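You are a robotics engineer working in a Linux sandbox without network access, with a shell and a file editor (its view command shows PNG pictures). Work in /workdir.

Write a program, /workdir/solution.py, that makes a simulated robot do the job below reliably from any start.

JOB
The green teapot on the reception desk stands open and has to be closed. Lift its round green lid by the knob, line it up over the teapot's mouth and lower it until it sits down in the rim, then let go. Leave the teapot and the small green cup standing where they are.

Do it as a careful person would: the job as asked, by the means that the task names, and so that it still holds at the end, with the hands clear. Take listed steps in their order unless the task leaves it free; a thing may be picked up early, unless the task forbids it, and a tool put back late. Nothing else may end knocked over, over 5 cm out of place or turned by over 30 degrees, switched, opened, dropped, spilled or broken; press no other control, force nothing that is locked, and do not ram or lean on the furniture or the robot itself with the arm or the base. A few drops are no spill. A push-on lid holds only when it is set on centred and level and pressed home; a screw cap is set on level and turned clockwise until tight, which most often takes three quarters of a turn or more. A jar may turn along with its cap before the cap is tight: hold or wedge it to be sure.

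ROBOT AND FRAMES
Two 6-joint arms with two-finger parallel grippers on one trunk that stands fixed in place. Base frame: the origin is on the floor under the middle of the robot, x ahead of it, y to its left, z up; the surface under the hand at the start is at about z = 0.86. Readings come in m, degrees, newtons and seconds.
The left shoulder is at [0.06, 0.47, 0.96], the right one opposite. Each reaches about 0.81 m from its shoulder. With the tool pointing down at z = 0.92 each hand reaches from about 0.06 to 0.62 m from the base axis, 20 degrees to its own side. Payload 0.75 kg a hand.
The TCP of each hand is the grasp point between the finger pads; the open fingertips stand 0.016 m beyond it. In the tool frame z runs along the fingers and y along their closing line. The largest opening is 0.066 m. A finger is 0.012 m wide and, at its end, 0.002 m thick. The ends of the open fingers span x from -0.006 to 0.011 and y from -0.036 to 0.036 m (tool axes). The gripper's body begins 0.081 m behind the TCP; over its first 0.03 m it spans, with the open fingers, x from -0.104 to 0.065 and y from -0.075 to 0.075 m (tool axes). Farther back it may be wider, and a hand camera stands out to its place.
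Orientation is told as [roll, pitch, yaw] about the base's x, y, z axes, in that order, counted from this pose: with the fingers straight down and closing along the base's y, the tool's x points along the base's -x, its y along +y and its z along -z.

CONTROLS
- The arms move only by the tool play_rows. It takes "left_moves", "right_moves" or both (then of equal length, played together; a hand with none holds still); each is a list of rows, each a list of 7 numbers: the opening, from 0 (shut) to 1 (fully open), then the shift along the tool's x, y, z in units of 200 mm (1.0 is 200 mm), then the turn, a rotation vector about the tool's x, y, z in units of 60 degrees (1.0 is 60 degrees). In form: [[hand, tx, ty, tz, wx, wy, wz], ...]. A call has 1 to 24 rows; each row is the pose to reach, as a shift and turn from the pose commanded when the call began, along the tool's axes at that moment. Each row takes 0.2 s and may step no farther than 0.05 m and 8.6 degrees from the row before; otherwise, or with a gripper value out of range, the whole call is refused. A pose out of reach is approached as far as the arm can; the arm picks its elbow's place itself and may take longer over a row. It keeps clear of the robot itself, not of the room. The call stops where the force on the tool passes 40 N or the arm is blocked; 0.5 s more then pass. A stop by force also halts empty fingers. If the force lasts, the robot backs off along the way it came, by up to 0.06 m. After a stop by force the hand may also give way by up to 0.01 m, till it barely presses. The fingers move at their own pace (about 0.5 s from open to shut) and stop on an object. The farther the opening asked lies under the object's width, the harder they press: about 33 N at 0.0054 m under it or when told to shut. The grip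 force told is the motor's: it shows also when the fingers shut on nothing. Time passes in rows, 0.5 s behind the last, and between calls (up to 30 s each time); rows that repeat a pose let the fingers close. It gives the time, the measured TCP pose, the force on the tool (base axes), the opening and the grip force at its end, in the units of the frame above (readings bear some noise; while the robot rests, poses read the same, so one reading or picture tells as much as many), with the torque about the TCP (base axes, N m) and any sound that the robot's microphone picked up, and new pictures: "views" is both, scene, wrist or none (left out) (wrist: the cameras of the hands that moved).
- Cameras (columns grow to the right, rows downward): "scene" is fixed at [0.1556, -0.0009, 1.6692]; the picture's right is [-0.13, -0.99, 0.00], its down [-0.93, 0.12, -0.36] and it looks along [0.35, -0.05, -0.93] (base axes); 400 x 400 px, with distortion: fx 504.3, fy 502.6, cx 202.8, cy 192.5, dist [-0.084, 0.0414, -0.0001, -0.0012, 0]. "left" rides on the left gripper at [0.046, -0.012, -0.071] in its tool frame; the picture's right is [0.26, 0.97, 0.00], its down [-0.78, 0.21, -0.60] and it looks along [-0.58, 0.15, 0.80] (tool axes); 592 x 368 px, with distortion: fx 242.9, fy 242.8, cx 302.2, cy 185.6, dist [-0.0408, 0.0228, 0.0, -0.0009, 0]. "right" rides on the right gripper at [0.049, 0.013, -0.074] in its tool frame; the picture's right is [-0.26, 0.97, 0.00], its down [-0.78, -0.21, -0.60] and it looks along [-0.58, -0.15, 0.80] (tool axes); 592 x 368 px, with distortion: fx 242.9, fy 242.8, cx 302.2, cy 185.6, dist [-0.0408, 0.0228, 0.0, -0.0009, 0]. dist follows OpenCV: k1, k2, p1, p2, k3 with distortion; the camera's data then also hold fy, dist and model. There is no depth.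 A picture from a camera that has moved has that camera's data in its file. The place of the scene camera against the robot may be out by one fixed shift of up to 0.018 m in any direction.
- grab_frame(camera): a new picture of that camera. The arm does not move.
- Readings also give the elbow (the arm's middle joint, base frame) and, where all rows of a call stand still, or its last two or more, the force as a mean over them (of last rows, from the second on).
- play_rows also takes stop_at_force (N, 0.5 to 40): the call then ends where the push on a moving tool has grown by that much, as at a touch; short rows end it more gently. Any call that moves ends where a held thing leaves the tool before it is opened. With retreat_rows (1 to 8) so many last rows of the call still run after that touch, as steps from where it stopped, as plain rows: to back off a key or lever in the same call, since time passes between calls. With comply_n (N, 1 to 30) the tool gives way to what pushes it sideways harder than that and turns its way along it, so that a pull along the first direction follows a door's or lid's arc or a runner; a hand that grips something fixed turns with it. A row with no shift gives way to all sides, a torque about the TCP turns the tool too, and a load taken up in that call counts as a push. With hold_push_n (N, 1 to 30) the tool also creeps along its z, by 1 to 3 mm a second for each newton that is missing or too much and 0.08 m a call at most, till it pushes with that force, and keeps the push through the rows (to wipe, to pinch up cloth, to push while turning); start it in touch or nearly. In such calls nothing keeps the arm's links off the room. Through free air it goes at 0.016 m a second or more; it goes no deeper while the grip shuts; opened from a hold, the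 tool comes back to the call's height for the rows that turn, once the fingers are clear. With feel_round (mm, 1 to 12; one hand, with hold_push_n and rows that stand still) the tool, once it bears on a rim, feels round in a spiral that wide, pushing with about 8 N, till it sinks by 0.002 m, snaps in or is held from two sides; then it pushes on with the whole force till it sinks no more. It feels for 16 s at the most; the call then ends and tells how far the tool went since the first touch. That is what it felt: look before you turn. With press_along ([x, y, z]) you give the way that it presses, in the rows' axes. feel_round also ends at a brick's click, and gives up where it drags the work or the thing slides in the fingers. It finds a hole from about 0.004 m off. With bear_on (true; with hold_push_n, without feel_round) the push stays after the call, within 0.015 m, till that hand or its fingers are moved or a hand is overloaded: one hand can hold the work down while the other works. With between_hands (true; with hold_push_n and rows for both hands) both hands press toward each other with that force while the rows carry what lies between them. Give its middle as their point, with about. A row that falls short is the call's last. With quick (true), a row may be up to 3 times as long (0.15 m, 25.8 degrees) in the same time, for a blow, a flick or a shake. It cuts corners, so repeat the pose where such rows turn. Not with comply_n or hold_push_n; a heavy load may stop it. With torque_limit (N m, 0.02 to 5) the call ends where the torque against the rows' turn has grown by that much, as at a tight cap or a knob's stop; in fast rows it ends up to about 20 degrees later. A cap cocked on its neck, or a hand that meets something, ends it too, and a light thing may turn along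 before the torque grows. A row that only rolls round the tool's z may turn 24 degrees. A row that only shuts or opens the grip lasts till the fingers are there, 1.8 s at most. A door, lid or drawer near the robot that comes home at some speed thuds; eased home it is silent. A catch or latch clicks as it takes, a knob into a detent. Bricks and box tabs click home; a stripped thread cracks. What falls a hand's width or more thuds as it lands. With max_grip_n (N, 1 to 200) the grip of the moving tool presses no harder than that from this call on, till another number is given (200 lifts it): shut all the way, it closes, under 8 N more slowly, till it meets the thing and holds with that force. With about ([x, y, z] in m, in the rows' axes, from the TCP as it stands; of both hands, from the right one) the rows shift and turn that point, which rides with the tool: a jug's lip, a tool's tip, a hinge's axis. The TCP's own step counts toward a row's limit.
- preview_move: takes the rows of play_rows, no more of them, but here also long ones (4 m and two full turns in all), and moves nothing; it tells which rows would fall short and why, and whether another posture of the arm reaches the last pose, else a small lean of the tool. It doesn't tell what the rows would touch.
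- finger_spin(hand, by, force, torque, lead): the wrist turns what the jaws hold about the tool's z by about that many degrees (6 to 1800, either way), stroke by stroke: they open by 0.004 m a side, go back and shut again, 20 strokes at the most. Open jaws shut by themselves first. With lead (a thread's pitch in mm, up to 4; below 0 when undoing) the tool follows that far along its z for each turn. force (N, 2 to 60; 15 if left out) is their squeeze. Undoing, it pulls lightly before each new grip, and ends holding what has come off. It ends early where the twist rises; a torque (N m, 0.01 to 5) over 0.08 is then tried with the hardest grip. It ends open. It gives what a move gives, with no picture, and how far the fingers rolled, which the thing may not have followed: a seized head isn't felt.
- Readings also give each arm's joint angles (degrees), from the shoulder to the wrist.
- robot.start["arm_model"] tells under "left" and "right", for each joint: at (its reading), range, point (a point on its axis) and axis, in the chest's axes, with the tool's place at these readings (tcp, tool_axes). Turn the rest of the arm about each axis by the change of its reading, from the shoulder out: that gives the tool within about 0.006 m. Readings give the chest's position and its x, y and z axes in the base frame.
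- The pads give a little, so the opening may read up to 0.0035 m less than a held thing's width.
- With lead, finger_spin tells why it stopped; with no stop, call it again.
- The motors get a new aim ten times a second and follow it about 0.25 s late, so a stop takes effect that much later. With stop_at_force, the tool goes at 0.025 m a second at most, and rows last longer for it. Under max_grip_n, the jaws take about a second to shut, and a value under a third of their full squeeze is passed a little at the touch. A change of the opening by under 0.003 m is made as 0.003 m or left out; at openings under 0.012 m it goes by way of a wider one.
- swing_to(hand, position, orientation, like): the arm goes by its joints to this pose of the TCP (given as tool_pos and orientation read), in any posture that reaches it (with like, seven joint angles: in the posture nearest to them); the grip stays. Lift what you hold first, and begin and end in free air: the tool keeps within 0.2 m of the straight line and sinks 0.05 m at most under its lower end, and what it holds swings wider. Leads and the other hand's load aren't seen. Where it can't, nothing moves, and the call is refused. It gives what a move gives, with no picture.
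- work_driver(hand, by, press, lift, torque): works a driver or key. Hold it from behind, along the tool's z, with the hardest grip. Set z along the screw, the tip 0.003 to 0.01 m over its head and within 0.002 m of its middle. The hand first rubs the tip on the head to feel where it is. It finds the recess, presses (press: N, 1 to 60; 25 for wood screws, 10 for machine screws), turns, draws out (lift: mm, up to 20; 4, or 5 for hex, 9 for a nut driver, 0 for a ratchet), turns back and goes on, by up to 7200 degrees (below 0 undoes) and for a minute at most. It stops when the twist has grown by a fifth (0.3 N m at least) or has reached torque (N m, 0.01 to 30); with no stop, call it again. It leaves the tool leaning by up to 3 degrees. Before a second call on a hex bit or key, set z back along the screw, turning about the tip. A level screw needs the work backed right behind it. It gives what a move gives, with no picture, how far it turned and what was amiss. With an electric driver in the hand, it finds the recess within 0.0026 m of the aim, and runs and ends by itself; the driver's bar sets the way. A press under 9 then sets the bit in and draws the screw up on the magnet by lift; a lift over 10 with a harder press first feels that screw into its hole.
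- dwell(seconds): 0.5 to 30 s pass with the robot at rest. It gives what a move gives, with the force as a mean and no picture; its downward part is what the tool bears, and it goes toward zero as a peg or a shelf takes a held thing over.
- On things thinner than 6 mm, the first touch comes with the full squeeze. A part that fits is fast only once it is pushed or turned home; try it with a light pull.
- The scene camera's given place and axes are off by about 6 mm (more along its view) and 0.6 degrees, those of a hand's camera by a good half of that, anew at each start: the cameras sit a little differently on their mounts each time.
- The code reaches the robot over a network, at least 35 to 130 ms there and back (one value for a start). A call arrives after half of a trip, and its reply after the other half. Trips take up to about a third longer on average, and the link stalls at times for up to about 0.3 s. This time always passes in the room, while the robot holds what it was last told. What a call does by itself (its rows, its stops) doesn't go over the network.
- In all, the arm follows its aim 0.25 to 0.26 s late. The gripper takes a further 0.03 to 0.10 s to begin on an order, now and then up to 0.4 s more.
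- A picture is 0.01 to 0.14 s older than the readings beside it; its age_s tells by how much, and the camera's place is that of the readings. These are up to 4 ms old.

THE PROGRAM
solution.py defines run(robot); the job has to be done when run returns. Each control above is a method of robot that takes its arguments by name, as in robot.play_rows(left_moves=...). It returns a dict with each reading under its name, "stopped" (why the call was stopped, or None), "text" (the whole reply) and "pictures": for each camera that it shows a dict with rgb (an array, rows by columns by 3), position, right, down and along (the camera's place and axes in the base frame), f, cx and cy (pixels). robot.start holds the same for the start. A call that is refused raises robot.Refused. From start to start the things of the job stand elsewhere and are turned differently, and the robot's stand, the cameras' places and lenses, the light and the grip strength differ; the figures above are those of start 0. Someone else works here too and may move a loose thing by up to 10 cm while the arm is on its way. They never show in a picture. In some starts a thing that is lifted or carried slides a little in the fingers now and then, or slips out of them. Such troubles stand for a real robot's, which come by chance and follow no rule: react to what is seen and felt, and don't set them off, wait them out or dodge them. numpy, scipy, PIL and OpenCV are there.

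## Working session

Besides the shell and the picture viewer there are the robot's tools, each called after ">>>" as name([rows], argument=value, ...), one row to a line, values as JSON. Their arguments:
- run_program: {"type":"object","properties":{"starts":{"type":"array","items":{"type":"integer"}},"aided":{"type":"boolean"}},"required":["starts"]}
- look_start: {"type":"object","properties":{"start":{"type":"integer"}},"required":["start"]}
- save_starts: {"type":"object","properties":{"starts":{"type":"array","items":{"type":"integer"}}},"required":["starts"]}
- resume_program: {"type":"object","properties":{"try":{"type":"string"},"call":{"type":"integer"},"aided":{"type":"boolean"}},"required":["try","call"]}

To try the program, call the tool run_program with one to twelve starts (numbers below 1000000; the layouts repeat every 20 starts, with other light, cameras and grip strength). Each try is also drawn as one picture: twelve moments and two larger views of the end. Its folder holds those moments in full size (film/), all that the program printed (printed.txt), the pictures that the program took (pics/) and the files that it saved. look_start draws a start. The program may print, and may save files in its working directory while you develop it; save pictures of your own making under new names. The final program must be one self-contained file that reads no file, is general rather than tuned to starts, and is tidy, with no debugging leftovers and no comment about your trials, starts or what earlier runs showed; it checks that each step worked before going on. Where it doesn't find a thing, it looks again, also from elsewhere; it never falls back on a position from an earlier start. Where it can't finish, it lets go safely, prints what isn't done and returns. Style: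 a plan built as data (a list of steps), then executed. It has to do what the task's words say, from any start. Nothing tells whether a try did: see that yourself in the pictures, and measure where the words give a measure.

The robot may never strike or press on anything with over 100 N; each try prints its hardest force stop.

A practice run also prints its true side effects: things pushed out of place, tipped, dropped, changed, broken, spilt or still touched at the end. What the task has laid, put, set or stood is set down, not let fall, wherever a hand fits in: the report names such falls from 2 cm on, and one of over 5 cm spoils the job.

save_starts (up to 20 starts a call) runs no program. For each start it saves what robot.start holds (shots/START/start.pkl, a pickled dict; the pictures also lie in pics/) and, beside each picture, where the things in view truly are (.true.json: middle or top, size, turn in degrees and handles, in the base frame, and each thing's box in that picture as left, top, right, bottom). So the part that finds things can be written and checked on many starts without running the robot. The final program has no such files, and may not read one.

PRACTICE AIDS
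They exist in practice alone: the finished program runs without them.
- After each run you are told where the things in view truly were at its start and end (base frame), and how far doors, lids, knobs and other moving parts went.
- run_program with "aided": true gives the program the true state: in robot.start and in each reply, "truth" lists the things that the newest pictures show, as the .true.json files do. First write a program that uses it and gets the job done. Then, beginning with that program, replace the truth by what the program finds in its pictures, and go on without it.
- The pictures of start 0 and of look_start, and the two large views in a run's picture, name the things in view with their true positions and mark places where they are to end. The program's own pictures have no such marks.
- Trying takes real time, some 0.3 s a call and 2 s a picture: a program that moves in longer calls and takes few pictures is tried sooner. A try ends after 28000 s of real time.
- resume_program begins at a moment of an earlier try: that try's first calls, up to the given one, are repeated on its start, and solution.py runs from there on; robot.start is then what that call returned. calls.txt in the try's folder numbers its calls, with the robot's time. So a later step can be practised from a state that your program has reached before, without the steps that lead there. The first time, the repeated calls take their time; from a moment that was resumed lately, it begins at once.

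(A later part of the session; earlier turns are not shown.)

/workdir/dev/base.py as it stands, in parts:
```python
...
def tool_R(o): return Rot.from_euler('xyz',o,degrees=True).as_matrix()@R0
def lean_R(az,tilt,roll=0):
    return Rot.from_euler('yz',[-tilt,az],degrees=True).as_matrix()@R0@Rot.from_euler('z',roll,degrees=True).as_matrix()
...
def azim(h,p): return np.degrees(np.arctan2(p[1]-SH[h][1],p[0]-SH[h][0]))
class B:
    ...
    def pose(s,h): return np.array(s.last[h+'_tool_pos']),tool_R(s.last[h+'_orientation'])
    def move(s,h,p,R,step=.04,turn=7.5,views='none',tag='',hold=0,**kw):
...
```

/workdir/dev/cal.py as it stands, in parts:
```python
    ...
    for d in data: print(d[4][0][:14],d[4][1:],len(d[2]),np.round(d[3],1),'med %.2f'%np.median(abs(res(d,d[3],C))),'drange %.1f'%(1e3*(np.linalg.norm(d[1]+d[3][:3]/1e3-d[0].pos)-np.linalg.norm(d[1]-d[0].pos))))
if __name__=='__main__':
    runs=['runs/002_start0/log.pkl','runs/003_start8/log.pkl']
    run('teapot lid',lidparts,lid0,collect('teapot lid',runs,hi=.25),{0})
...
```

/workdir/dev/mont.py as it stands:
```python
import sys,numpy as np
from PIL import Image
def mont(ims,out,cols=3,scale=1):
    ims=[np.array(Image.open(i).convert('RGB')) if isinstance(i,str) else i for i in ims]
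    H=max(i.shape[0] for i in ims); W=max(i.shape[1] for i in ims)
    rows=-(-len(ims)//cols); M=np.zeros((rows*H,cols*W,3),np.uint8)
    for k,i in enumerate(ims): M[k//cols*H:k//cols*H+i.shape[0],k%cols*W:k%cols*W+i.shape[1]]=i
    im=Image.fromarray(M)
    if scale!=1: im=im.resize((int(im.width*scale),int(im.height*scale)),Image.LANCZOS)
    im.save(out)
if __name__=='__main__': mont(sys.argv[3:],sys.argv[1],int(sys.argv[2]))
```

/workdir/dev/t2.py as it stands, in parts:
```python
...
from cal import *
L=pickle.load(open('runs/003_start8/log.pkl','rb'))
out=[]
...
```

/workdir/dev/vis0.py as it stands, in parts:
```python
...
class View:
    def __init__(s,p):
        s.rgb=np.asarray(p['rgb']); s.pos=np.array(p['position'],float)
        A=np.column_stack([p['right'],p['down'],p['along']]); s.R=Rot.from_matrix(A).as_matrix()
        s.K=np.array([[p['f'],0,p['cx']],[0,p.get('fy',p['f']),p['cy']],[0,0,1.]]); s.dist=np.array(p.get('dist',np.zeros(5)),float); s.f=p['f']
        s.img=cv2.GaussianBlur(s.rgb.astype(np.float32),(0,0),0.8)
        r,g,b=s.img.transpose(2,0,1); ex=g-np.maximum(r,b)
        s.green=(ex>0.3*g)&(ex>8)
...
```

```bash
cd /workdir; cat > dev/e3.py <<'EOF'
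def run(robot):
    b=B(robot); h='right'
    b.move('left',[.3,.3,1.1],lean_R(-20,10))
    cp,cR=b.pose(h); rec=[]
    def cmd(p,R,n=None,tag='',hold=0,**kw):
        nonlocal cp,cR
        d=cR.T@(p-cp); w=Rot.from_matrix(cR.T@R).as_rotvec(degrees=True)
        n=n or int(max(1,np.ceil(np.linalg.norm(d)/.03),np.ceil(np.linalg.norm(w)/7)))
        rows=[[1.,*map(float,d*k/n/.2),*map(float,w*k/n/60)] for k in range(1,n+1)]
        rep=robot.play_rows(right_moves=rows+rows[-1:]*hold,**kw); cp,cR=np.array(p),R
        rec.append((tag,cp,cR,rep))
    for P,t in [(np.array([.47,.0,1.08]),50),(np.array([.42,-.2,1.0]),25)]:
        az=azim(h,P); R=lean_R(az,t); cmd(P,R,tag='go')
        rec.append(('dwell',cp,cR,robot.dwell(seconds=1))); rec.append(('dwell',cp,cR,robot.dwell(seconds=5)))
        a=np.radians(az)
        for name,e in [('z',[0,0,1]),('lat',[-np.sin(a),np.cos(a),0]),('rad',[-np.cos(a),-np.sin(a),0])]:
            for k in list(range(1,9))+list(range(7,-1,-1)):
                cmd(P+np.array(e)*.003*k,R,tag=name)
    pickle.dump(rec,open('rec.pkl','wb'))
EOF
cat dev/base.py dev/e3.py > solution.py
cat > dev/kin.py <<'EOF'
import numpy as np
from scipy.spatial.transform import Rotation as Rot
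def fk(m,q):
    p=np.array(m['tcp']); R=np.array(m['tool_axes']).T
    for j in range(6,-1,-1):
        a=np.array(m['axis'][j]); 
        if not a.any(): continue
        T=Rot.from_rotvec(a/np.linalg.norm(a)*np.radians(q[j]-m['at'][j])).as_matrix(); c=np.array(m['point'][j])
        p=c+T@(p-c); R=T@R
    return p+[0,0,.96],R
def ik(m,p,R,q):
    q=np.array(q,float)
    def e(q):
        a,A=fk(m,q); return np.r_[p-a,.2*Rot.from_matrix(R@A.T).as_rotvec()]
    for _ in range(5):
        r=e(q); J=np.column_stack([(r-e(q+.01*d))/.01 for d in np.eye(7)]); q+=np.linalg.lstsq(J,r,rcond=1e-6)[0]
    return q
EOF
```

```text
(no output)
```

>>> run_program(starts=[8,3], aided=true)

```text
start 8: the program ran to its end; ended at 96 s after 103 calls; force stops 0; side effects: none; picture: runs/005_start8/film.png
truly, at the start (base frame, m): teapot lid middle [0.39, -0.15, 0.88], turned -90.0 degrees; teapot middle [0.46, 0.053, 0.919], turned -90.0 degrees; tea cup middle [0.31, -0.01, 0.888], turned -90.0 degrees; card terminal enter button middle [0.525, -0.226, 0.898], slid to -0.0 (shut 0.0, open 0.003); card terminal cancel button middle [0.525, -0.174, 0.898], slid to -0.0 (shut 0.0, open 0.003); card terminal nails key middle [0.56, -0.226, 0.898], slid to -0.0 (shut 0.0, open 0.003); card terminal lash key middle [0.56, -0.2, 0.898], slid to -0.0 (shut 0.0, open 0.003); card terminal facial key middle [0.56, -0.174, 0.898], slid to -0.0 (shut 0.0, open 0.003); visit card middle [0.3, 0.26, 0.86], turned -87.0 degrees; card terminal middle [0.6, -0.2, 0.878], turned -90.0 degrees; loyalty stamp middle [0.44, 0.32, 0.899], turned -90.0 degrees; sample drawer middle [0.426, -0.1, 0.719], slid to 0.0 (shut 0.0, open 0.39); gift card middle [0.6, 0.02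, 0.86], turned -85.0 degrees; visit card middle [0.3, 0.42, 0.86], turned -90.0 degrees; till cash drawer middle [0.515, -0.57, 0.896], slid to 0.0 (shut 0.0, open 0.3); treatment timer start button middle [0.643, 0.202, 0.887], slid to -0.0 (shut 0.0, open 0.003)
truly, at the end (base frame, m): teapot lid middle [0.39, -0.15, 0.88], turned -90.0 degrees; teapot middle [0.46, 0.053, 0.919], turned -90.0 degrees; card terminal enter button middle [0.525, -0.226, 0.898], slid to -0.0 (shut 0.0, open 0.003); card terminal cancel button middle [0.525, -0.174, 0.898], slid to -0.0 (shut 0.0, open 0.003); card terminal lash key middle [0.56, -0.2, 0.898], slid to -0.0 (shut 0.0, open 0.003); card terminal nails key middle [0.56, -0.226, 0.898], slid to -0.0 (shut 0.0, open 0.003); card terminal facial key middle [0.56, -0.174, 0.898], slid to -0.0 (shut 0.0, open 0.003); card terminal middle [0.6, -0.2, 0.878], turned -90.0 degrees; visit card middle [0.3, 0.26, 0.86], turned -87.0 degrees; tea cup middle [0.31, -0.01, 0.888], turned -90.0 degrees; loyalty stamp middle [0.44, 0.32, 0.899], turned -90.0 degrees; visit card middle [0.3, 0.42, 0.86], turned -90.0 degrees; sample drawer middle [0.426, -0.1, 0.719], slid to 0.0 (shut 0.0, open 0.39); ink pad middle [0.46, 0.46, 0.868], turned -90.0 degrees; gift card middle [0.6, 0.02, 0.86], turned -85.0 degrees; potted orchid middle [0.755, -0.274, 1.055], turned -90.0 degrees
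truly, parts that move: card terminal enter button slides from 0 (shut) to 3 (open) mm: -0 at the start, -0 to -0 on the way, -0 at the end; card terminal cancel button slides from 0 (shut) to 3 (open) mm: -0 at the start, -0 to -0 on the way, -0 at the end; card terminal nails key slides from 0 (shut) to 3 (open) mm: -0 at the start, -0 to -0 on the way, -0 at the end; card terminal lash key slides from 0 (shut) to 3 (open) mm: -0 at the start, -0 to -0 on the way, -0 at the end; card terminal facial key slides from 0 (shut) to 3 (open) mm: -0 at the start, -0 to -0 on the way, -0 at the end; sample drawer slides from 0 (shut) to 390 (open) mm: 0 at the start, 0 to 0 on the way, 0 at the end; till cash drawer slides from 0 (shut) to 300 (open) mm: 0 at the start, 0 to 0 on the way, 0 at the end; treatment timer start button slides from 0 (shut) to 3 (open) mm: -0 at the start, -0 to -0 on the way, -0 at the end
1  left t 2.0 err mm [ 0.8 -2.6 -2.2] deg [-0.3  0.7  0. ] F [10.4, -7.5, 8.6] w 0.0659 q [37.2, -17.5, 0.0, 101.6, -2.3, 86.9, 17.2] None

start 3: the program ran to its end; ended at 93 s after 103 calls; force stops 0; side effects: none; picture: runs/005_start3/film.png
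truly, at the start (base frame, m): teapot lid middle [0.44, -0.15, 0.88], turned -90.0 degrees; teapot middle [0.51, 0.054, 0.919], turned -90.0 degrees; tea cup middle [0.36, -0.01, 0.888], turned -90.0 degrees; visit card middle [0.35, 0.26, 0.86], turned -87.0 degrees; card terminal cancel button middle [0.575, -0.174, 0.898], slid to -0.0 (shut 0.0, open 0.003); card terminal enter button middle [0.575, -0.226, 0.898], slid to -0.0 (shut 0.0, open 0.003); card terminal facial key middle [0.61, -0.174, 0.898], slid to -0.0 (shut 0.0, open 0.003); card terminal lash key middle [0.61, -0.2, 0.898], slid to -0.0 (shut 0.0, open 0.003); card terminal nails key middle [0.61, -0.226, 0.898], slid to -0.0 (shut 0.0, open 0.003); sample drawer middle [0.476, -0.1, 0.719], slid to 0.0 (shut 0.0, open 0.39); card terminal middle [0.65, -0.2, 0.878], turned -90.0 degrees; visit card middle [0.35, 0.42, 0.86], turned -90.0 degrees; gift card middle [0.65, 0.02, 0.86], turned -85.0 degrees
truly, at the end (base frame, m): teapot lid middle [0.44, -0.15, 0.88], turned -90.0 degrees; teapot middle [0.51, 0.054, 0.919], turned -90.0 degrees; card terminal cancel button middle [0.575, -0.174, 0.898], slid to -0.0 (shut 0.0, open 0.003); card terminal enter button middle [0.575, -0.226, 0.898], slid to -0.0 (shut 0.0, open 0.003); card terminal lash key middle [0.61, -0.2, 0.898], slid to -0.0 (shut 0.0, open 0.003); card terminal facial key middle [0.61, -0.174, 0.898], slid to -0.0 (shut 0.0, open 0.003); card terminal nails key middle [0.61, -0.226, 0.898], slid to -0.0 (shut 0.0, open 0.003); tea cup middle [0.36, -0.01, 0.888], turned -90.0 degrees; visit card middle [0.35, 0.26, 0.86], turned -87.0 degrees; card terminal middle [0.65, -0.2, 0.878], turned -90.0 degrees; visit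 card middle [0.35, 0.42, 0.86], turned -90.0 degrees; sample drawer middle [0.476, -0.1, 0.719], slid to 0.0 (shut 0.0, open 0.39); ink pad middle [0.51, 0.46, 0.868], turned -90.0 degrees; gift card middle [0.65, 0.02, 0.86], turned -85.0 degrees; till one key middle [0.54, -0.545, 1.021], slid to -0.0 (shut 0.0, open 0.002); potted orchid middle [0.805, -0.274, 1.055], turned -90.0 degrees
truly, parts that move: card terminal cancel button slides from 0 (shut) to 3 (open) mm: -0 at the start, -0 to -0 on the way, -0 at the end; card terminal enter button slides from 0 (shut) to 3 (open) mm: -0 at the start, -0 to -0 on the way, -0 at the end; card terminal facial key slides from 0 (shut) to 3 (open) mm: -0 at the start, -0 to -0 on the way, -0 at the end; card terminal lash key slides from 0 (shut) to 3 (open) mm: -0 at the start, -0 to -0 on the way, -0 at the end; card terminal nails key slides from 0 (shut) to 3 (open) mm: -0 at the start, -0 to -0 on the way, -0 at the end; sample drawer slides from 0 (shut) to 390 (open) mm: 0 at the start, 0 to 0 on the way, 0 at the end; shallow office drawer slides from 0 (shut) to 390 (open) mm: 0 at the start, 0 to 0 on the way, 0 at the end; treatment timer start button slides from 0 (shut) to 3 (open) mm: -0 at the start, -0 to -0 on the way, -0 at the end
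1  left t 1.8 err mm [ 1.5 -1.2  0.7] deg [0.  0.4 0.3] F [8.8, -8.7, 8.6] w 0.0659 q [37.1, -17.6, 0.0, 101.2, -2.7, 87.2, 17.3] None
```

```bash
cd /workdir; cat > dev/t4.py <<'EOF'
import sys,pickle; sys.path.insert(0,'dev')
from kin import *; from base import tool_R
import cv2
from mont import mont
ims=[]
for s in (8,3):
    m=pickle.load(open(f'shots/{s}/start.pkl','rb'))['arm_model']['right']
    rec=pickle.load(open(f'runs/005_start{s}/rec.pkl','rb')); E=[];Q=[];C=[]
    for i,(tag,cp,cR,rep) in enumerate(rec):
        p=np.array(rep['right_tool_pos']); R=tool_R(rep['right_orientation']); q=rep['right_joint angles']
        qc=ik(m,cp,cR,q); qm=ik(m,p,R,q); E.append(np.delete(qc-qm,2)); Q.append(np.delete(qm,2))
        if s==8 and i<51 and (i<3 or i%2==0): print(tag,np.round((cp-rec[0][1])*1e3).astype(int),np.round((p-rec[0][1])*1e3,1),np.round(E[-1],2),rep['right_contact_force'])
    E=np.array(E)
    im=np.full((720,820,3),255,np.uint8)
    for j in range(6):
        y0=60+120*j
        for d in(-1,0,1): cv2.line(im,(0,y0+40*d),(820,y0+40*d),(200,200,200) if d else (0,0,0))
        cv2.polylines(im,[np.column_stack([np.arange(len(E))*8,y0-40*E[:,j]]).astype(np.int32)],False,(255,0,0))
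    for i in(2,10,18,26,34,42,50,53,61,69,77,85,93): cv2.line(im,(i*8,0),(i*8,720),(180,180,255))
    ims.append(im)
mont(ims,'pics/z.png',2,.8)
EOF
python3 dev/t4.py
```

```text
go [0 0 0] [-2.9 -2.9  0.3] [-0.13  0.62 -0.6   0.51 -0.61 -0.41] [-14.8, -15.4, -6.2]
dwell [0 0 0] [-2.6 -1.4  0.4] [-0.18  0.47 -0.51  0.41 -0.26 -0.37] [-13.9, -16.1, -5.6]
dwell [0 0 0] [-2.6 -1.4  0.4] [-0.18  0.47 -0.51  0.41 -0.26 -0.37] [-14.6, -16.0, -5.5]
z [0 0 6] [-2.2 -1.   5.2] [-0.14  0.44 -0.8   0.24  0.25 -0.15] [-14.7, -16.8, -8.5]
z [ 0  0 12] [-2.  -1.  11.7] [-0.16  0.47 -0.8   0.37  0.32 -0.32] [-15.0, -17.2, -8.2]
z [ 0  0 18] [-1.8 -1.1 18.2] [-0.13  0.46 -0.69  0.33  0.22 -0.27] [-15.5, -16.6, -9.4]
z [ 0  0 24] [-1.9 -1.3 24.4] [-0.12  0.52 -0.74  0.32  0.22 -0.25] [-15.5, -17.6, -9.2]
z [ 0  0 18] [-1.   0.  25.7] [-0.14  0.39  0.55  0.35 -0.34 -0.28] [1.9, 3.8, 7.1]
z [ 0  0 12] [-1.1  0.1 18.5] [-0.16  0.37  0.41  0.37 -0.28 -0.32] [3.3, 3.4, 7.9]
z [0 0 6] [-1.   0.3 13.1] [-0.14  0.39  0.44  0.23 -0.23 -0.14] [2.3, 3.5, 8.1]
z [0 0 0] [-1.5  0.2  5. ] [-0.17  0.4   0.13  0.29 -0.13 -0.2 ] [5.3, 5.0, 7.5]
lat [-5  4  0] [-4.1  2.4  4.8] [ 0.06  0.41  0.07  0.28 -0.08 -0.11] [-3.6, -4.8, 2.3]
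lat [-9  8  0] [-8.4  5.9  4.8] [ 0.16  0.46 -0.01  0.01 -0.05  0.17] [-3.9, -5.7, 1.0]
lat [-14  12   0] [-13.4  10.5   4.3] [ 0.05  0.41 -0.03  0.19  0.01  0.03] [-7.3, -9.9, -2.5]
lat [-18  16   0] [-17.5  14.    3.7] [ 0.1   0.43 -0.17  0.23  0.13 -0.1 ] [-7.7, -11.0, -1.9]
lat [-14  12   0] [-15.5  12.6   3.3] [-0.31  0.29  0.02  0.62 -0.04 -0.54] [-7.8, -9.2, -1.8]
lat [-9  8  0] [-11.1   8.9   3.1] [-0.29  0.27  0.01  0.44  0.   -0.4 ] [-3.5, -2.2, 0.9]
lat [-5  4  0] [-6.3  4.7  2.9] [-0.25  0.24  0.08  0.37 -0.12 -0.32] [-1.9, -0.1, 2.8]
lat [0 0 0] [-2.1  1.3  2.8] [-0.32  0.2   0.13  0.46 -0.12 -0.43] [0.6, 1.1, 4.0]
rad [-4 -5  0] [-3.3 -1.4 -9.3] [-0.21 -1.16  0.53  0.33 -0.37 -0.27] [11.3, 14.0, 5.7]
rad [-8 -9  0] [ -6.2  -4.3 -19.2] [-0.25 -2.11  0.54  0.38 -0.34 -0.34] [16.5, 19.2, 5.0]
rad [-12 -14   0] [-10.2  -9.1 -17.9] [-0.23 -1.98  0.51  0.37 -0.33 -0.32] [16.0, 19.5, 5.0]
rad [-16 -18   0] [-14.  -13.6 -17.7] [-0.22 -2.    0.53  0.37 -0.33 -0.31] [16.6, 18.6, 4.1]
rad [-12 -14   0] [-13.3 -12.8 -13.2] [-0.19 -0.67 -0.85  0.2   0.22 -0.09] [-6.2, -7.6, -8.8]
rad [-8 -9  0] [-10.8 -10.    0.3] [-0.18  0.56 -0.8   0.18  0.24 -0.07] [-13.8, -15.7, -8.2]
rad [-4 -5  0] [-6.6 -5.2  1.5] [-0.21  0.5  -0.49  0.34 -0.01 -0.28] [-15.4, -16.5, -8.6]
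rad [0 0 0] [-3. -1.  1.] [-0.22  0.61 -0.76  0.34  0.15 -0.28] [-15.5, -17.1, -8.8]
```

View /workdir/pics/z.png

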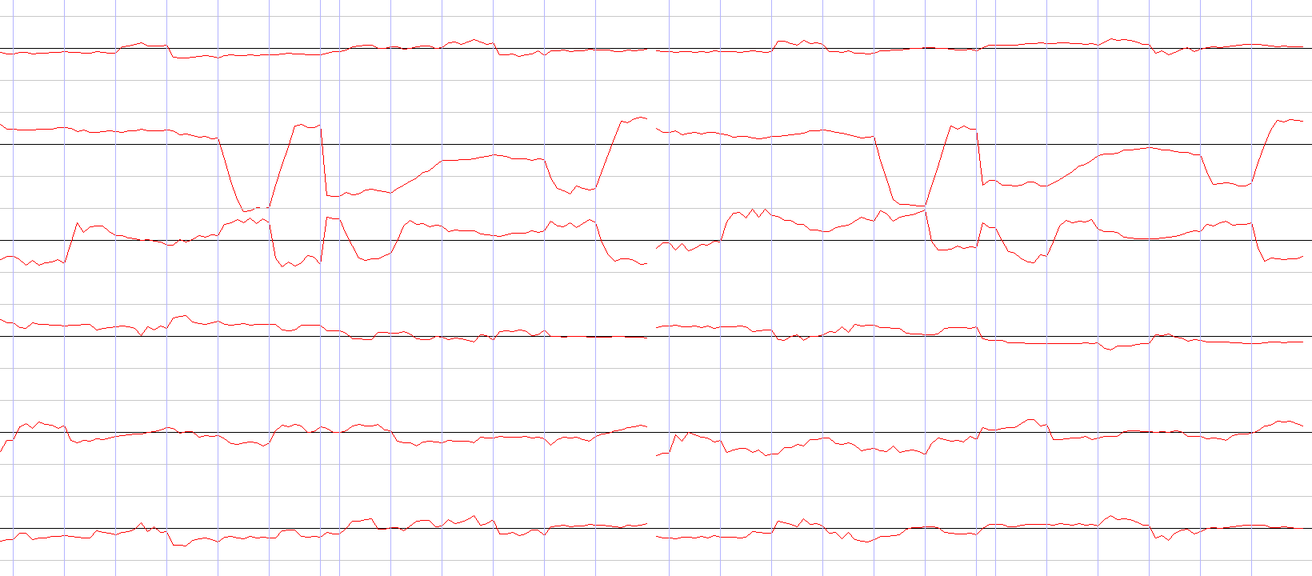

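```bash
cd /workdir; mkdir -p src; cat > src/a_vision.py <<'EOF'
"""Closes the green teapot: one hand carries the lid by its knob, the other hand's camera watches."""
from collections import namedtuple

import cv2
import numpy as np
from scipy import ndimage
from scipy.spatial.transform import Rotation

UP = np.array([0.0, 0.0, 1.0])
DESK_Z = 0.86

# Lid and pot are bodies of revolution: convex parts, each a list of (radius, height) in mm.
LID_PROFILE = (
    [(42.3, 8.0), (43.0, 9.1), (42.3, 10.2), (37, 12.9), (29, 17.0), (19, 20.3), (6, 22.0)],
    [(5.0, 21.0), (5.0, 35.4)],
    [(6.1, 30.4), (8.8, 32.9), (9.5, 35.4), (8.9, 38.2), (6.7, 40.0)],
    [(36.0, 0.0), (36.0, 8.5)])
POT_PROFILE = (
    [(43, 2), (53, 14), (62, 28), (68, 42), (70, 55), (68, 68), (64, 85), (61, 96), (57, 105), (50, 111), (42, 115)],
    [(41.5, 113), (42, 117.3), (41, 119)])
KNOB_HEIGHT = 0.0354
RIM_HEIGHT = 0.119
MOUTH_RADIUS = 0.038


# ---------------------------------------------------------------- geometry

def unit(v):
    return v / (np.linalg.norm(v, axis=-1, keepdims=True) + 1e-12)


def turn(rotvec):
    return Rotation.from_rotvec(rotvec).as_matrix()


def rotvec_of(matrix):
    return Rotation.from_matrix(matrix).as_rotvec()


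def angle_between(a, b):
    return np.degrees(np.arctan2(np.linalg.norm(np.cross(a, b)), a @ b))


def turn_onto(a, b):
    """The shortest rotation that takes direction a to direction b."""
    return turn(unit(np.cross(a, b)) * np.radians(angle_between(a, b)))


def ring(radius, height=0.0, count=72):
    a = np.linspace(0, 2 * np.pi, count, endpoint=False)
    return np.column_stack([radius * np.cos(a), radius * np.sin(a), np.full(count, height)])


# ---------------------------------------------------------------- seeing

class Picture:
    """A picture with its camera, and maps of what is green and what is dark in it."""

    def __init__(self, data, shift=0.0):
        self.position = np.asarray(data["position"], float) + shift
        self.axes = turn(rotvec_of(np.column_stack([data["right"], data["down"], data["along"]])))
        self.focal = np.array([data["f"], data.get("fy", data["f"])])
        self.centre = np.array([data["cx"], data["cy"]])
        self.dist = np.asarray(data.get("dist", np.zeros(5)), float)
        self.rgb = cv2.GaussianBlur(np.asarray(data["rgb"], np.float32), (0, 0), 0.7)
        red, green, blue = self.rgb.transpose(2, 0, 1)
        self.purity = (green - np.maximum(red, blue)) / (green + 12)
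        self.green = np.clip((self.purity - 0.08) / 0.2, 0, 1)
        self.dark = np.clip((75 - self.rgb.max(axis=2)) / 30, 0, 1) * (1 - self.green)

    def project(self, points):
        local = (points - self.position) @ self.axes
        x, y = np.moveaxis(local[..., :2] / np.maximum(local[..., 2:], 0.005), -1, 0)
        k1, k2, p1, p2, k3 = self.dist
        rr = np.minimum(x * x + y * y, 4.0)
        radial = 1 + rr * (k1 + rr * (k2 + rr * k3))
        bent = np.stack([x * radial + 2 * p1 * x * y + p2 * (rr + 2 * x * x),
                         y * radial + 2 * p2 * x * y + p1 * (rr + 2 * y * y)], axis=-1)
        return bent * self.focal + self.centre

    def on_level(self, pixel, z):
        """Where the ray of a pixel meets the height z, or None."""
        plain = ((np.asarray(pixel, float) - self.centre) / self.focal).reshape(1, 1, 2)
        ray = self.axes @ np.append(cv2.undistortPoints(plain, np.eye(3), self.dist), 1.0)
        length = (z - self.position[2]) / ray[2]
        return self.position + length * ray if 0 < length < 2 else None

    def shows(self, pixels, margin=0):
        size = np.array(self.green.shape[::-1])
        return np.all((pixels >= margin) & (pixels <= size - 1 - margin), axis=-1)

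    @staticmethod
    def sample(image, pixels):
        at = np.clip(pixels, -1000, 3000).astype(np.float32)
        return cv2.remap(image, at, None, cv2.INTER_LINEAR, borderMode=cv2.BORDER_REPLICATE)

    def edges(self, inside, pixels, normals, reach):
        """Along each normal, the offset and strength of the edge where the map `inside` ends."""
        offsets = np.arange(-reach - 4, reach + 4.1, 0.5)
        lines = pixels[:, None] + normals[:, None] * offsets[:, None]
        colour, member = self.sample(self.rgb, lines), self.sample(inside, lines)
        slope = np.linalg.norm(colour[:, 10:-6] - colour[:, 6:-10], axis=2)
        drop = (member[:, 1:-15] + member[:, 5:-11] - member[:, 12:-4] - member[:, 14:-2]) / 2
        score = np.sqrt(slope) * np.clip(drop, 0, 0.6)
        best = score.argmax(axis=1)
        rows, offsets = np.arange(len(best)), offsets[8:-8]
        near = slope * (np.abs(offsets - offsets[best, None]) <= 1.5)
        peak = np.clip(near - 0.7 * near.max(axis=1, keepdims=True), 0, None) + 1e-9
        strength = np.clip(drop[rows, best] * 4 - 0.8, 0, 1) * np.clip(slope[rows, best] / 30, 0, 1)
        return peak @ offsets / peak.sum(axis=1), strength * self.shows(pixels, 4)


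class Shape:
    """A body of revolution; its place is the middle of its foot and the direction of its axis."""

    def __init__(self, profile):
        self.parts = [np.vstack([ring(r, z) for r, z in part]) / 1000 for part in profile]
        self.radius, self.waist = np.array(max(profile[0])) / 1000

    def outline(self, picture, foot, axis, spacing=2.0):
        """Points of the body that lie on its outline in the picture, and the outline's normals."""
        hulls = []
        for part in self.parts:
            points = part @ turn_onto(UP, axis).T + foot
            pixels = picture.project(points)
            corner = cv2.convexHull(pixels.astype(np.float32), returnPoints=False)[:, 0]
            corner = np.append(corner, corner[0])
            sides = np.diff(pixels[corner], axis=0)
            normals = unit(sides[:, ::-1] * [1, -1])
            along = np.append(0, np.cumsum(np.linalg.norm(sides, axis=1)))
            at = np.arange(0, along[-1], max(spacing, along[-1] / 250))
            samples = np.column_stack([np.interp(at, along, c) for c in points[corner].T])
            hulls.append((samples, normals[np.searchsorted(along, at, "right") - 1],
                          normals, np.sum(normals * pixels[corner[:-1]], axis=1)))
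        points = np.vstack([hull[0] for hull in hulls])
        pixels = picture.project(points)
        covers = sum((pixels @ normals.T - limits).max(axis=1) < 1.0 for _, _, normals, limits in hulls)
        return points[covers < 2], np.vstack([hull[1] for hull in hulls])[covers < 2]


LID, POT = Shape(LID_PROFILE), Shape(POT_PROFILE)
Fit = namedtuple("Fit", "foot axis match")


def rough_place(picture, shape, foot, axis, spread, zoom):
    """Slides the shape across the view by up to `spread` m and along it by the share `zoom`."""
    middle = foot + axis * shape.waist
    sight = middle - picture.position
    across = unit(np.cross(sight, picture.axes[:, 1]))
    grid = np.linspace(-spread, spread, 21)
    a, b, c = [g.reshape(-1, 1) for g in np.meshgrid(grid, grid, np.linspace(-zoom, zoom, 5))]
    shifts = a * across + b * unit(np.cross(sight, across)) + c * sight
    points, normals = shape.outline(picture, foot, axis)
    some = slice(None, None, max(1, len(points) // 50))
    pixels = picture.project(points[some] + shifts[:, None])
    band = normals[some] * max(2.0, 0.004 * picture.focal[0] / np.linalg.norm(sight))
    core = picture.project((points[some] + middle) / 2 + shifts[:, None])
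    vote = 2 * picture.green + 0.8 * picture.dark - 1
    inner, outer, centre = [picture.sample(vote, at) * picture.shows(at)
                            for at in (pixels - band, pixels + band, core)]
    return foot + shifts[(inner - 0.8 * outer + centre).sum(axis=1).argmax()]


def mouth_edges(picture, foot, axis, reach):
    """The edge between the pot's dark inside and its lighter rim."""
    points = ring(MOUTH_RADIUS, RIM_HEIGHT - 0.001) @ turn_onto(UP, axis).T + foot
    pixels = picture.project(points)
    normals = unit((np.roll(pixels, 1, axis=0) - np.roll(pixels, -1, axis=0))[:, ::-1] * [1, -1])
    shade = -np.log(picture.rgb[..., 1] + 10)
    offset, strength = picture.edges(shade, pixels, normals, reach)
    from_above = unit(picture.position - points.mean(axis=0)) @ axis > 0.3
    return points, normals, offset, strength * from_above


def fit_shape(picture, shape, foot, axis=UP, lean=4.0, reach=6, open_mouth=False):
    """Fits the shape's outline to the green edges; `lean` is the axis' doubt in degrees."""
    expected, weight = axis, 1 / np.radians(lean)
    for span in (reach, reach, reach, 4, 4, 3, 3, 3):
        points, normals = shape.outline(picture, foot, axis)
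        found = (points, normals, *picture.edges(picture.green, picture.project(points), normals, span))
        if open_mouth:
            found = [np.concatenate(pair) for pair in zip(found, mouth_edges(picture, foot, axis, span))]
        points, normals, offset, strength = found
        pivot, frame = foot + axis * shape.waist, turn_onto(UP, axis)
        motions = [*np.eye(3), *(np.cross(frame[:, k], points - pivot) for k in (0, 1))]
        slopes = edge_slopes(picture, points, normals, motions)
        prior = np.append(np.zeros(3), (frame.T @ np.cross(axis, expected))[:2])
        step, misfit = robust_step(slopes, offset, strength, np.array([30, 30, 30, weight, weight]),
                                   prior, span / 6)
        axis = turn(frame[:, :2] @ step[3:]) @ axis
        foot = pivot + step[:3] - axis * shape.waist
    core = picture.project((points + pivot) / 2)[None]
    pure = picture.sample(np.clip(picture.purity / 0.33, 0, 1) + picture.dark, core)
    filled = np.mean((pure > 0.75) | ~picture.shows(core))
    return Fit(foot, axis, np.mean((strength > 0.4) & (np.abs(misfit) < 1.0)) * filled)


def edge_slopes(picture, points, normals, motions):
    """By how many pixels each point moves along its normal, per unit of each motion."""
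    pixels = picture.project(points)
    return np.column_stack([np.sum((picture.project(points + 1e-5 * motion) - pixels) * normals, axis=1)
                            for motion in motions]) / 1e-5


def robust_step(slopes, offset, strength, stiffness, prior, scale):
    """The step that best explains the offsets, heedless of stray edges, and what is left of them."""
    misfit = offset
    for width in scale * np.array([6, 4, 2, 1.5, 1, 1]):
        weighted = slopes.T * (strength / (1 + (misfit / width) ** 2))
        step = np.linalg.solve(weighted @ slopes + np.diag(stiffness ** 2),
                               weighted @ offset + stiffness ** 2 * prior)
        misfit = offset - slopes @ step
    return step, misfit


def find_near(picture, shape, foot, axis=UP, spread=0.03, zoom=0.1, **options):
    return fit_shape(picture, shape, rough_place(picture, shape, foot, axis, spread, zoom), axis, **options)


def find_on_desk(picture, shape, zoom=0.02, **options):
    """The best fit of the shape to any green patch on the desk."""
    depth = cv2.distanceTransform(ndimage.binary_fill_holes(picture.purity > 0.3).astype(np.uint8),
                                  cv2.DIST_L2, 5)
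    best = Fit(None, UP, 0.0)
    for _ in range(8):
        _, width, _, pixel = cv2.minMaxLoc(depth)
        if width < 4:
            break
        cv2.circle(depth, pixel, int(1.5 * width), 0, -1)
        middle = picture.on_level(pixel, DESK_Z + shape.waist)
        if middle is None or np.linalg.norm(middle[:2]) > 1.0:
            continue
        size = width * ((middle - picture.position) @ picture.axes[:, 2]) / picture.focal[0]
        if 0.25 < size / shape.radius < 1.4:
            fit = find_near(picture, shape, middle - UP * shape.waist, UP, 0.7 * shape.radius, zoom, **options)
            if fit.match > best.match and abs(fit.foot[2] - DESK_Z) < 0.08:
                best = fit
    return best
EOF
cat > dev/dv.py <<'EOF'
import sys,pickle,json; sys.path[:0]=['dev','src']
import a_vision as V
from a_vision import *
from mont import mont
from base import tool_R
def shot(s):
    d=pickle.load(open(f'shots/{s}/start.pkl','rb')); d['truth']=json.load(open(f'shots/{s}/pics/000_scene.true.json'))['things']; return d
def tfoot(rep,name):
    o=[o for o in rep['truth'] if o['name']==name]
    if not o: return None
    o=o[0]; f=np.array(o['centre']); f[2]=o['foot_top_z'][0]
    if name=='teapot': f[1]=np.array(o['handles'][0])[1]+.117
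    return f
def draw(data,pic,items,k=3,size=None,centre=None):
    uv=np.vstack([pic.project(sh.outline(pic,f.foot,f.axis)[0]) for sh,f in items])
    c=(uv.min(0)+uv.max(0))/2 if centre is None else np.array(centre); size=size or (200,160)
    o=c-np.array(size)/2
    im=cv2.warpAffine(data['rgb'],np.array([[k,0,-k*o[0]],[0,k,-k*o[1]]]),(int(size[0]*k),int(size[1]*k)),flags=cv2.INTER_CUBIC)
    for q in uv: cv2.circle(im,tuple(np.round((q-o)*k).astype(int)),0,(255,0,255),-1)
    return im
EOF
cat > dev/t5.py <<'EOF'
from dv import *
import time
for s in range(40):
    d=shot(s); pic=Picture(d['pictures']['scene']); t=time.time()
    l=find_on_desk(pic,LID,lean=.5); p=find_on_desk(pic,POT,lean=.5,open_mouth=True)
    def lev(f,z): return pic.on_level(pic.project(f.foot+f.axis*z),DESK_Z+z)-UP*z
    el=lev(l,.009)-tfoot(d,'teapot lid'); ep=lev(p,.1)-tfoot(d,'teapot')
    print(s,'%.2f %.2f'%(l.match,p.match),np.round(el[:2]*1e3),np.round((ep-el)[:2]*1e3,1),'z %.0f %.0f'%((l.foot[2]-.86)*1e3,(p.foot[2]-.86)*1e3),'%.1fs'%(time.time()-t))
EOF
python3 dev/t5.py
```

```text
0 0.94 0.49 [  5. -14.] [-2.2  2.9] z 7 10 0.4s
1 1.00 0.75 [-6.  6.] [2.2 3.4] z 15 17 0.2s
2 1.00 0.81 [-7.  1.] [1.5 1.1] z 1 9 0.2s
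3 1.00 0.86 [-1. 11.] [-0.9 -5.4] z -11 -6 0.2s
4 1.00 0.84 [-5.  7.] [0.9 0.8] z 1 -0 0.2s
5 1.00 0.86 [-1. -5.] [2.3 4.3] z 14 16 0.2s
6 1.00 0.78 [12.  1.] [-1.5  0.1] z -1 3 0.2s
7 1.00 0.79 [10.  9.] [-0.9  1.6] z -14 3 0.4s
8 0.87 0.70 [ 1. 12.] [-1.3  0.8] z -2 -1 0.3s
9 1.00 0.85 [7. 3.] [0.6 0.1] z -1 3 0.2s
10 1.00 0.82 [ 5. -8.] [-0.9  4.6] z 9 14 0.3s
11 0.99 0.59 [11. -9.] [1.5 0.3] z 2 1 0.5s
12 1.00 0.66 [2. 9.] [ 2.6 -0.7] z -2 -9 0.2s
13 1.00 0.76 [-21.   9.] [4.6 1.4] z 10 14 0.2s
14 1.00 0.80 [-14.   4.] [-0.1  0.5] z -1 -1 0.1s
15 1.00 0.81 [-11.  -6.] [0.1 0.2] z -2 -2 0.2s
16 1.00 0.84 [-15.   6.] [ 1.3 -0.6] z -3 1 0.2s
17 1.00 0.91 [-10.   1.] [1.  2.6] z 2 4 0.2s
18 1.00 0.71 [ 2. 13.] [1.1 1.1] z -0 4 0.2s
19 1.00 0.79 [-7.  3.] [-0.4  1.8] z 6 10 0.2s
20 1.00 0.84 [  2. -13.] [-1.   0.9] z 5 2 0.3s
21 1.00 0.87 [ 4. 10.] [-1.9 -1.1] z -2 4 0.2s
22 1.00 0.84 [-12. -17.] [3.4 4.3] z 13 7 0.2s
23 1.00 0.82 [-2. -9.] [-0.8 -1.1] z -3 -1 0.2s
24 1.00 0.80 [-15.  -3.] [3.8 4. ] z 18 18 0.2s
25 1.00 0.87 [-12.   1.] [4.  0.9] z 4 6 0.2s
26 1.00 0.81 [-6.  4.] [-0.2  5.2] z 12 19 0.2s
27 1.00 0.82 [-4.  4.] [-0.1  1. ] z 2 7 0.2s
28 1.00 0.71 [-12. -13.] [1.2 1.6] z 6 7 0.2s
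29 1.00 0.73 [-5.  0.] [1.9 0.4] z 6 8 0.2s
30 1.00 0.81 [3. 4.] [-1.3  0.8] z -1 3 0.2s
31 1.00 0.67 [ 8. -2.] [3.6 1.9] z 14 11 0.2s
32 1.00 0.72 [-14.  -7.] [3.1 2.9] z 12 12 0.3s
33 1.00 0.78 [  3. -21.] [2.7 3.3] z 3 8 0.2s
34 1.00 0.85 [1. 5.] [3.5 3.5] z 15 18 0.2s
35 1.00 0.80 [ 4. -0.] [1.6 1. ] z 11 9 0.2s
36 1.00 0.76 [-1. 11.] [ 1.  -0.7] z -3 5 0.2s
37 1.00 0.80 [ 0. -8.] [ 1.8 -1.4] z -11 -17 0.2s
38 1.00 0.78 [ -5. -26.] [0.8 4.1] z 8 2 0.3s
39 1.00 0.67 [-14.   6.] [1.8 0.6] z 2 5 0.2s
```

```bash
cd /workdir; cat > dev/cal2.py <<'EOF'
from dv import *
import glob
def hull_sd(pic,parts,foot,axis,uv):
    out=[]
    for part in parts:
        q=pic.project(np.vstack([ring(r,z) for r,z in part])/1000@turn_onto(UP,axis).T+foot)
        h=q[cv2.convexHull(q.astype(np.float32),returnPoints=False)[:,0]]
        N=unit((np.roll(h,-1,0)-h)[:,::-1]*[1,-1]); out.append((uv@N.T-(N*h).sum(1)).max(1))
    return np.min(out,0)
ZS=[2,14,28,42,55,68,85,96,103,108,112]
def parts(x): return [list(zip(x[:11],ZS))+[(42,x[11])],[(x[12]-.5,113),(x[12],117.5),(x[12]-1,119)]]
def potviews(runs,shots=()):
    obs=[]
    reps=[(r[5:-8],i,rep) for r in runs for i,(t,rep) in enumerate(pickle.load(open(r,'rb')))]+[('shot',s,shot(s)) for s in shots]
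    for r,i,rep in reps:
        for c,p in rep['pictures'].items():
            f=tfoot(rep,'teapot')
            if f is None or c=='scene': continue
            pic=Picture(p); uv=pic.project(f+UP*.09)
            if np.linalg.norm(f+UP*.1-pic.position)<.33 and 230<uv[0]<370 and 30<uv[1]<300: obs.append((r,i,c,p,pic,f))
    return obs
if __name__=='__main__':
    obs=potviews(['runs/002_start0/log.pkl','runs/003_start8/log.pkl'],range(40))
    x0=np.array([43,53,62,68,70,68,64,61,58.5,54,48,115,42,38.]); x=x0.copy()
    fits=[find_near(o[4],POT,o[5],open_mouth=True) for o in obs]
    for it in range(6):
        sh=Shape(parts(x)); V.MOUTH_RADIUS=x[13]/1e3
        H=np.diag([1e6 if k==4 else .3 for k in range(len(x))]); g=H@(x-x0)
        for n,o in enumerate(obs):
            pic=o[4]; f=fits[n]=fit_shape(pic,sh,fits[n].foot,fits[n].axis,reach=3,open_mouth=True,lean=1)
            if f.match<.3: continue
            P,N=sh.outline(pic,f.foot,f.axis); off,st=pic.edges(pic.green,pic.project(P),N,3); uv=pic.project(P)+N*off[:,None]
            P2,N2,off2,st2=mouth_edges(pic,f.foot,f.axis,3); uv2=pic.project(P2)+N2*off2[:,None]
            def res(p,x):
                a=turn([p[3]/100,p[4]/100,0])@f.axis; ft=f.foot+p[:3]/1e3
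                return np.r_[hull_sd(pic,parts(x),ft,a,uv),hull_sd(pic,[[(x[13],118)]],ft,a,uv2)]
            z=np.zeros(5); r=res(z,x); w=np.sqrt(np.r_[st,st2]/(1+(r/.5)**2))
            Jp=np.column_stack([(res(.05*e,x)-r)/.05 for e in np.eye(5)])*w[:,None]
            Jx=np.column_stack([(res(z,x+.05*e)-r)/.05 for e in np.eye(len(x))])*w[:,None]
            Jx-=Jp@np.linalg.lstsq(Jp,Jx,rcond=None)[0]; H+=Jx.T@Jx; g+=Jx.T@(r*w)
        x-=np.linalg.solve(H+2*np.eye(len(x)),g); print(np.round(x,1).tolist(),np.mean([f.match for f in fits]))
    for o,f in zip(obs,fits): print(o[:3],'%.2f'%f.match,np.round((f.foot+f.axis*.119-o[5]-UP*.119)*1e3),np.round(np.degrees(f.axis[:2]),1))
    mont([draw(o[3],o[4],[(sh,f)],2,(200,190)) for o,f in zip(obs,fits)][:12],'pics/z.png',4)
EOF
python3 dev/cal2.py
```

```text
Traceback (most recent call last):
  File "/workdir/dev/cal2.py", line 25, in <module>
    fits=[find_near(o[4],POT,o[5],open_mouth=True) for o in obs]
          ~~~~~~~~~^^^^^^^^^^^^^^^^^^^^^^^^^^^^^^^
  File "/workdir/src/a_vision.py", line 217, in find_near
    return fit_shape(picture, shape, rough_place(picture, shape, foot, axis, spread, zoom), axis, **options)
                                     ~~~~~~~~~~~^^^^^^^^^^^^^^^^^^^^^^^^^^^^^^^^^^^^^^^^^^
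  File "/workdir/src/a_vision.py", line 153, in rough_place
    points, normals = shape.outline(picture, foot, axis)
                      ~~~~~~~~~~~~~^^^^^^^^^^^^^^^^^^^^^
  File "/workdir/src/a_vision.py", line 133, in outline
    hulls.append((samples, normals[np.searchsorted(along, at, "right") - 1],
                           ~~~~~~~^^^^^^^^^^^^^^^^^^^^^^^^^^^^^^^^^^^^^^^^^
IndexError: index 82 is out of bounds for axis 0 with size 82
```

View /workdir/pics/z.png

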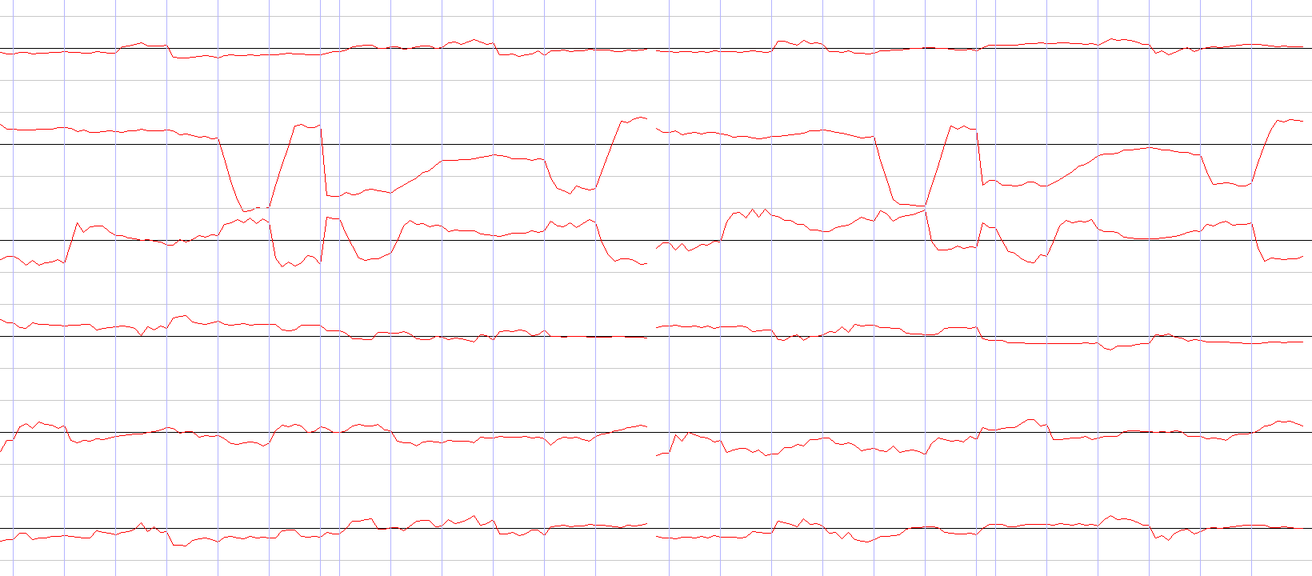

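```bash
cd /workdir; python3 - <<'EOF'
s=open('src/a_vision.py').read()
s=s.replace("at = np.arange(0, along[-1], max(spacing, along[-1] / 250))","at = np.linspace(0, along[-1], int(np.clip(along[-1] / spacing, 4, 250)), endpoint=False)")
s=s.replace("np.cumsum(np.linalg.norm(sides, axis=1)))","np.cumsum(np.linalg.norm(sides, axis=1) + 1e-9))")
open('src/a_vision.py','w').write(s)
EOF
python3 dev/cal2.py
```

```text
[44.0, 53.4, 61.7, 67.2, 70.0, 68.5, 64.7, 61.7, 58.8, 54.0, 48.1, 115.1, 40.9, 38.6] 0.5070795314611712
[44.6, 53.8, 61.7, 66.8, 70.0, 68.9, 65.2, 62.1, 59.0, 54.1, 48.2, 115.2, 40.3, 38.9] 0.5464439116120736
[45.4, 54.4, 62.0, 66.5, 70.0, 69.3, 65.5, 62.4, 59.1, 54.0, 48.1, 115.2, 39.7, 39.0] 0.5743056353009754
[46.0, 54.9, 62.3, 66.3, 70.0, 69.7, 65.7, 62.6, 59.2, 53.8, 48.0, 115.1, 39.3, 39.2] 0.5980506604562487
[46.2, 55.2, 62.5, 66.2, 70.0, 69.9, 65.8, 62.8, 59.3, 53.6, 48.0, 115.3, 38.9, 39.2] 0.6047059592228523
[46.5, 55.5, 62.6, 66.4, 70.0, 70.0, 65.9, 62.8, 59.3, 53.5, 48.0, 115.5, 38.6, 39.3] 0.6168607714296793
('002_start0', 14, 'left') 0.65 [  3. -17.  -8.] [1.8 3.3]
('002_start0', 16, 'left') 0.46 [  5. -14.  -2.] [1.9 4.5]
('003_start8', 0, 'left') 0.74 [ 5. -4. -7.] [-0.7 -1.6]
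('003_start8', 3, 'left') 0.65 [ -1.  -3. -10.] [-0.5 -1.4]
('003_start8', 5, 'left') 0.52 [ -2.  -7. -10.] [-0.4 -1.5]
('003_start8', 7, 'left') 0.39 [ -9. -11.  -8.] [ 0.1 -1.3]
('003_start8', 9, 'left') 0.41 [ -8. -13.  -7.] [-2.3  1. ]
('003_start8', 28, 'right') 0.39 [ 3.  3. -5.] [-2.2  2.1]
('003_start8', 29, 'left') 0.40 [ -5. -17.  -7.] [ 1.5 -3.5]
('003_start8', 32, 'left') 0.40 [ -8. -14.  -7.] [-2.4  0.6]
('003_start8', 34, 'left') 0.24 [ -0. -18.  -0.] [ 3.2 -2. ]
('shot', 1, 'left') 0.76 [ -2.   2. -10.] [ 1.4 -1. ]
('shot', 2, 'left') 0.78 [ -4. -10.  -1.] [-0.8  3.3]
('shot', 6, 'left') 0.77 [ 4. -5.  1.] [-1.  -1.4]
('shot', 8, 'left') 0.74 [ 5. -4. -7.] [-0.7 -1.6]
('shot', 12, 'left') 0.75 [-2. -9.  4.] [-1.5  3.3]
('shot', 13, 'left') 0.65 [ 8. 13. -5.] [-2.5 -3.8]
('shot', 17, 'left') 0.75 [ 8. 13. -3.] [-2.2 -1.8]
('shot', 18, 'left') 0.70 [-10.   8. -14.] [2.6 1.7]
('shot', 20, 'left') 0.76 [ -5.   1. -17.] [4.1 3.5]
('shot', 21, 'left') 0.73 [-4. -2. -3.] [ 1.  -1.3]
('shot', 32, 'left') 0.74 [-1. -6.  8.] [-2.2  3. ]
('shot', 33, 'left') 0.70 [ 8. 20. -4.] [-3.2 -3.5]
('shot', 38, 'left') 0.76 [ -8.  16. -20.] [3.5 1.3]
('shot', 39, 'left') 0.59 [ 2.  7. -3.] [-0.2 -3.6]
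```

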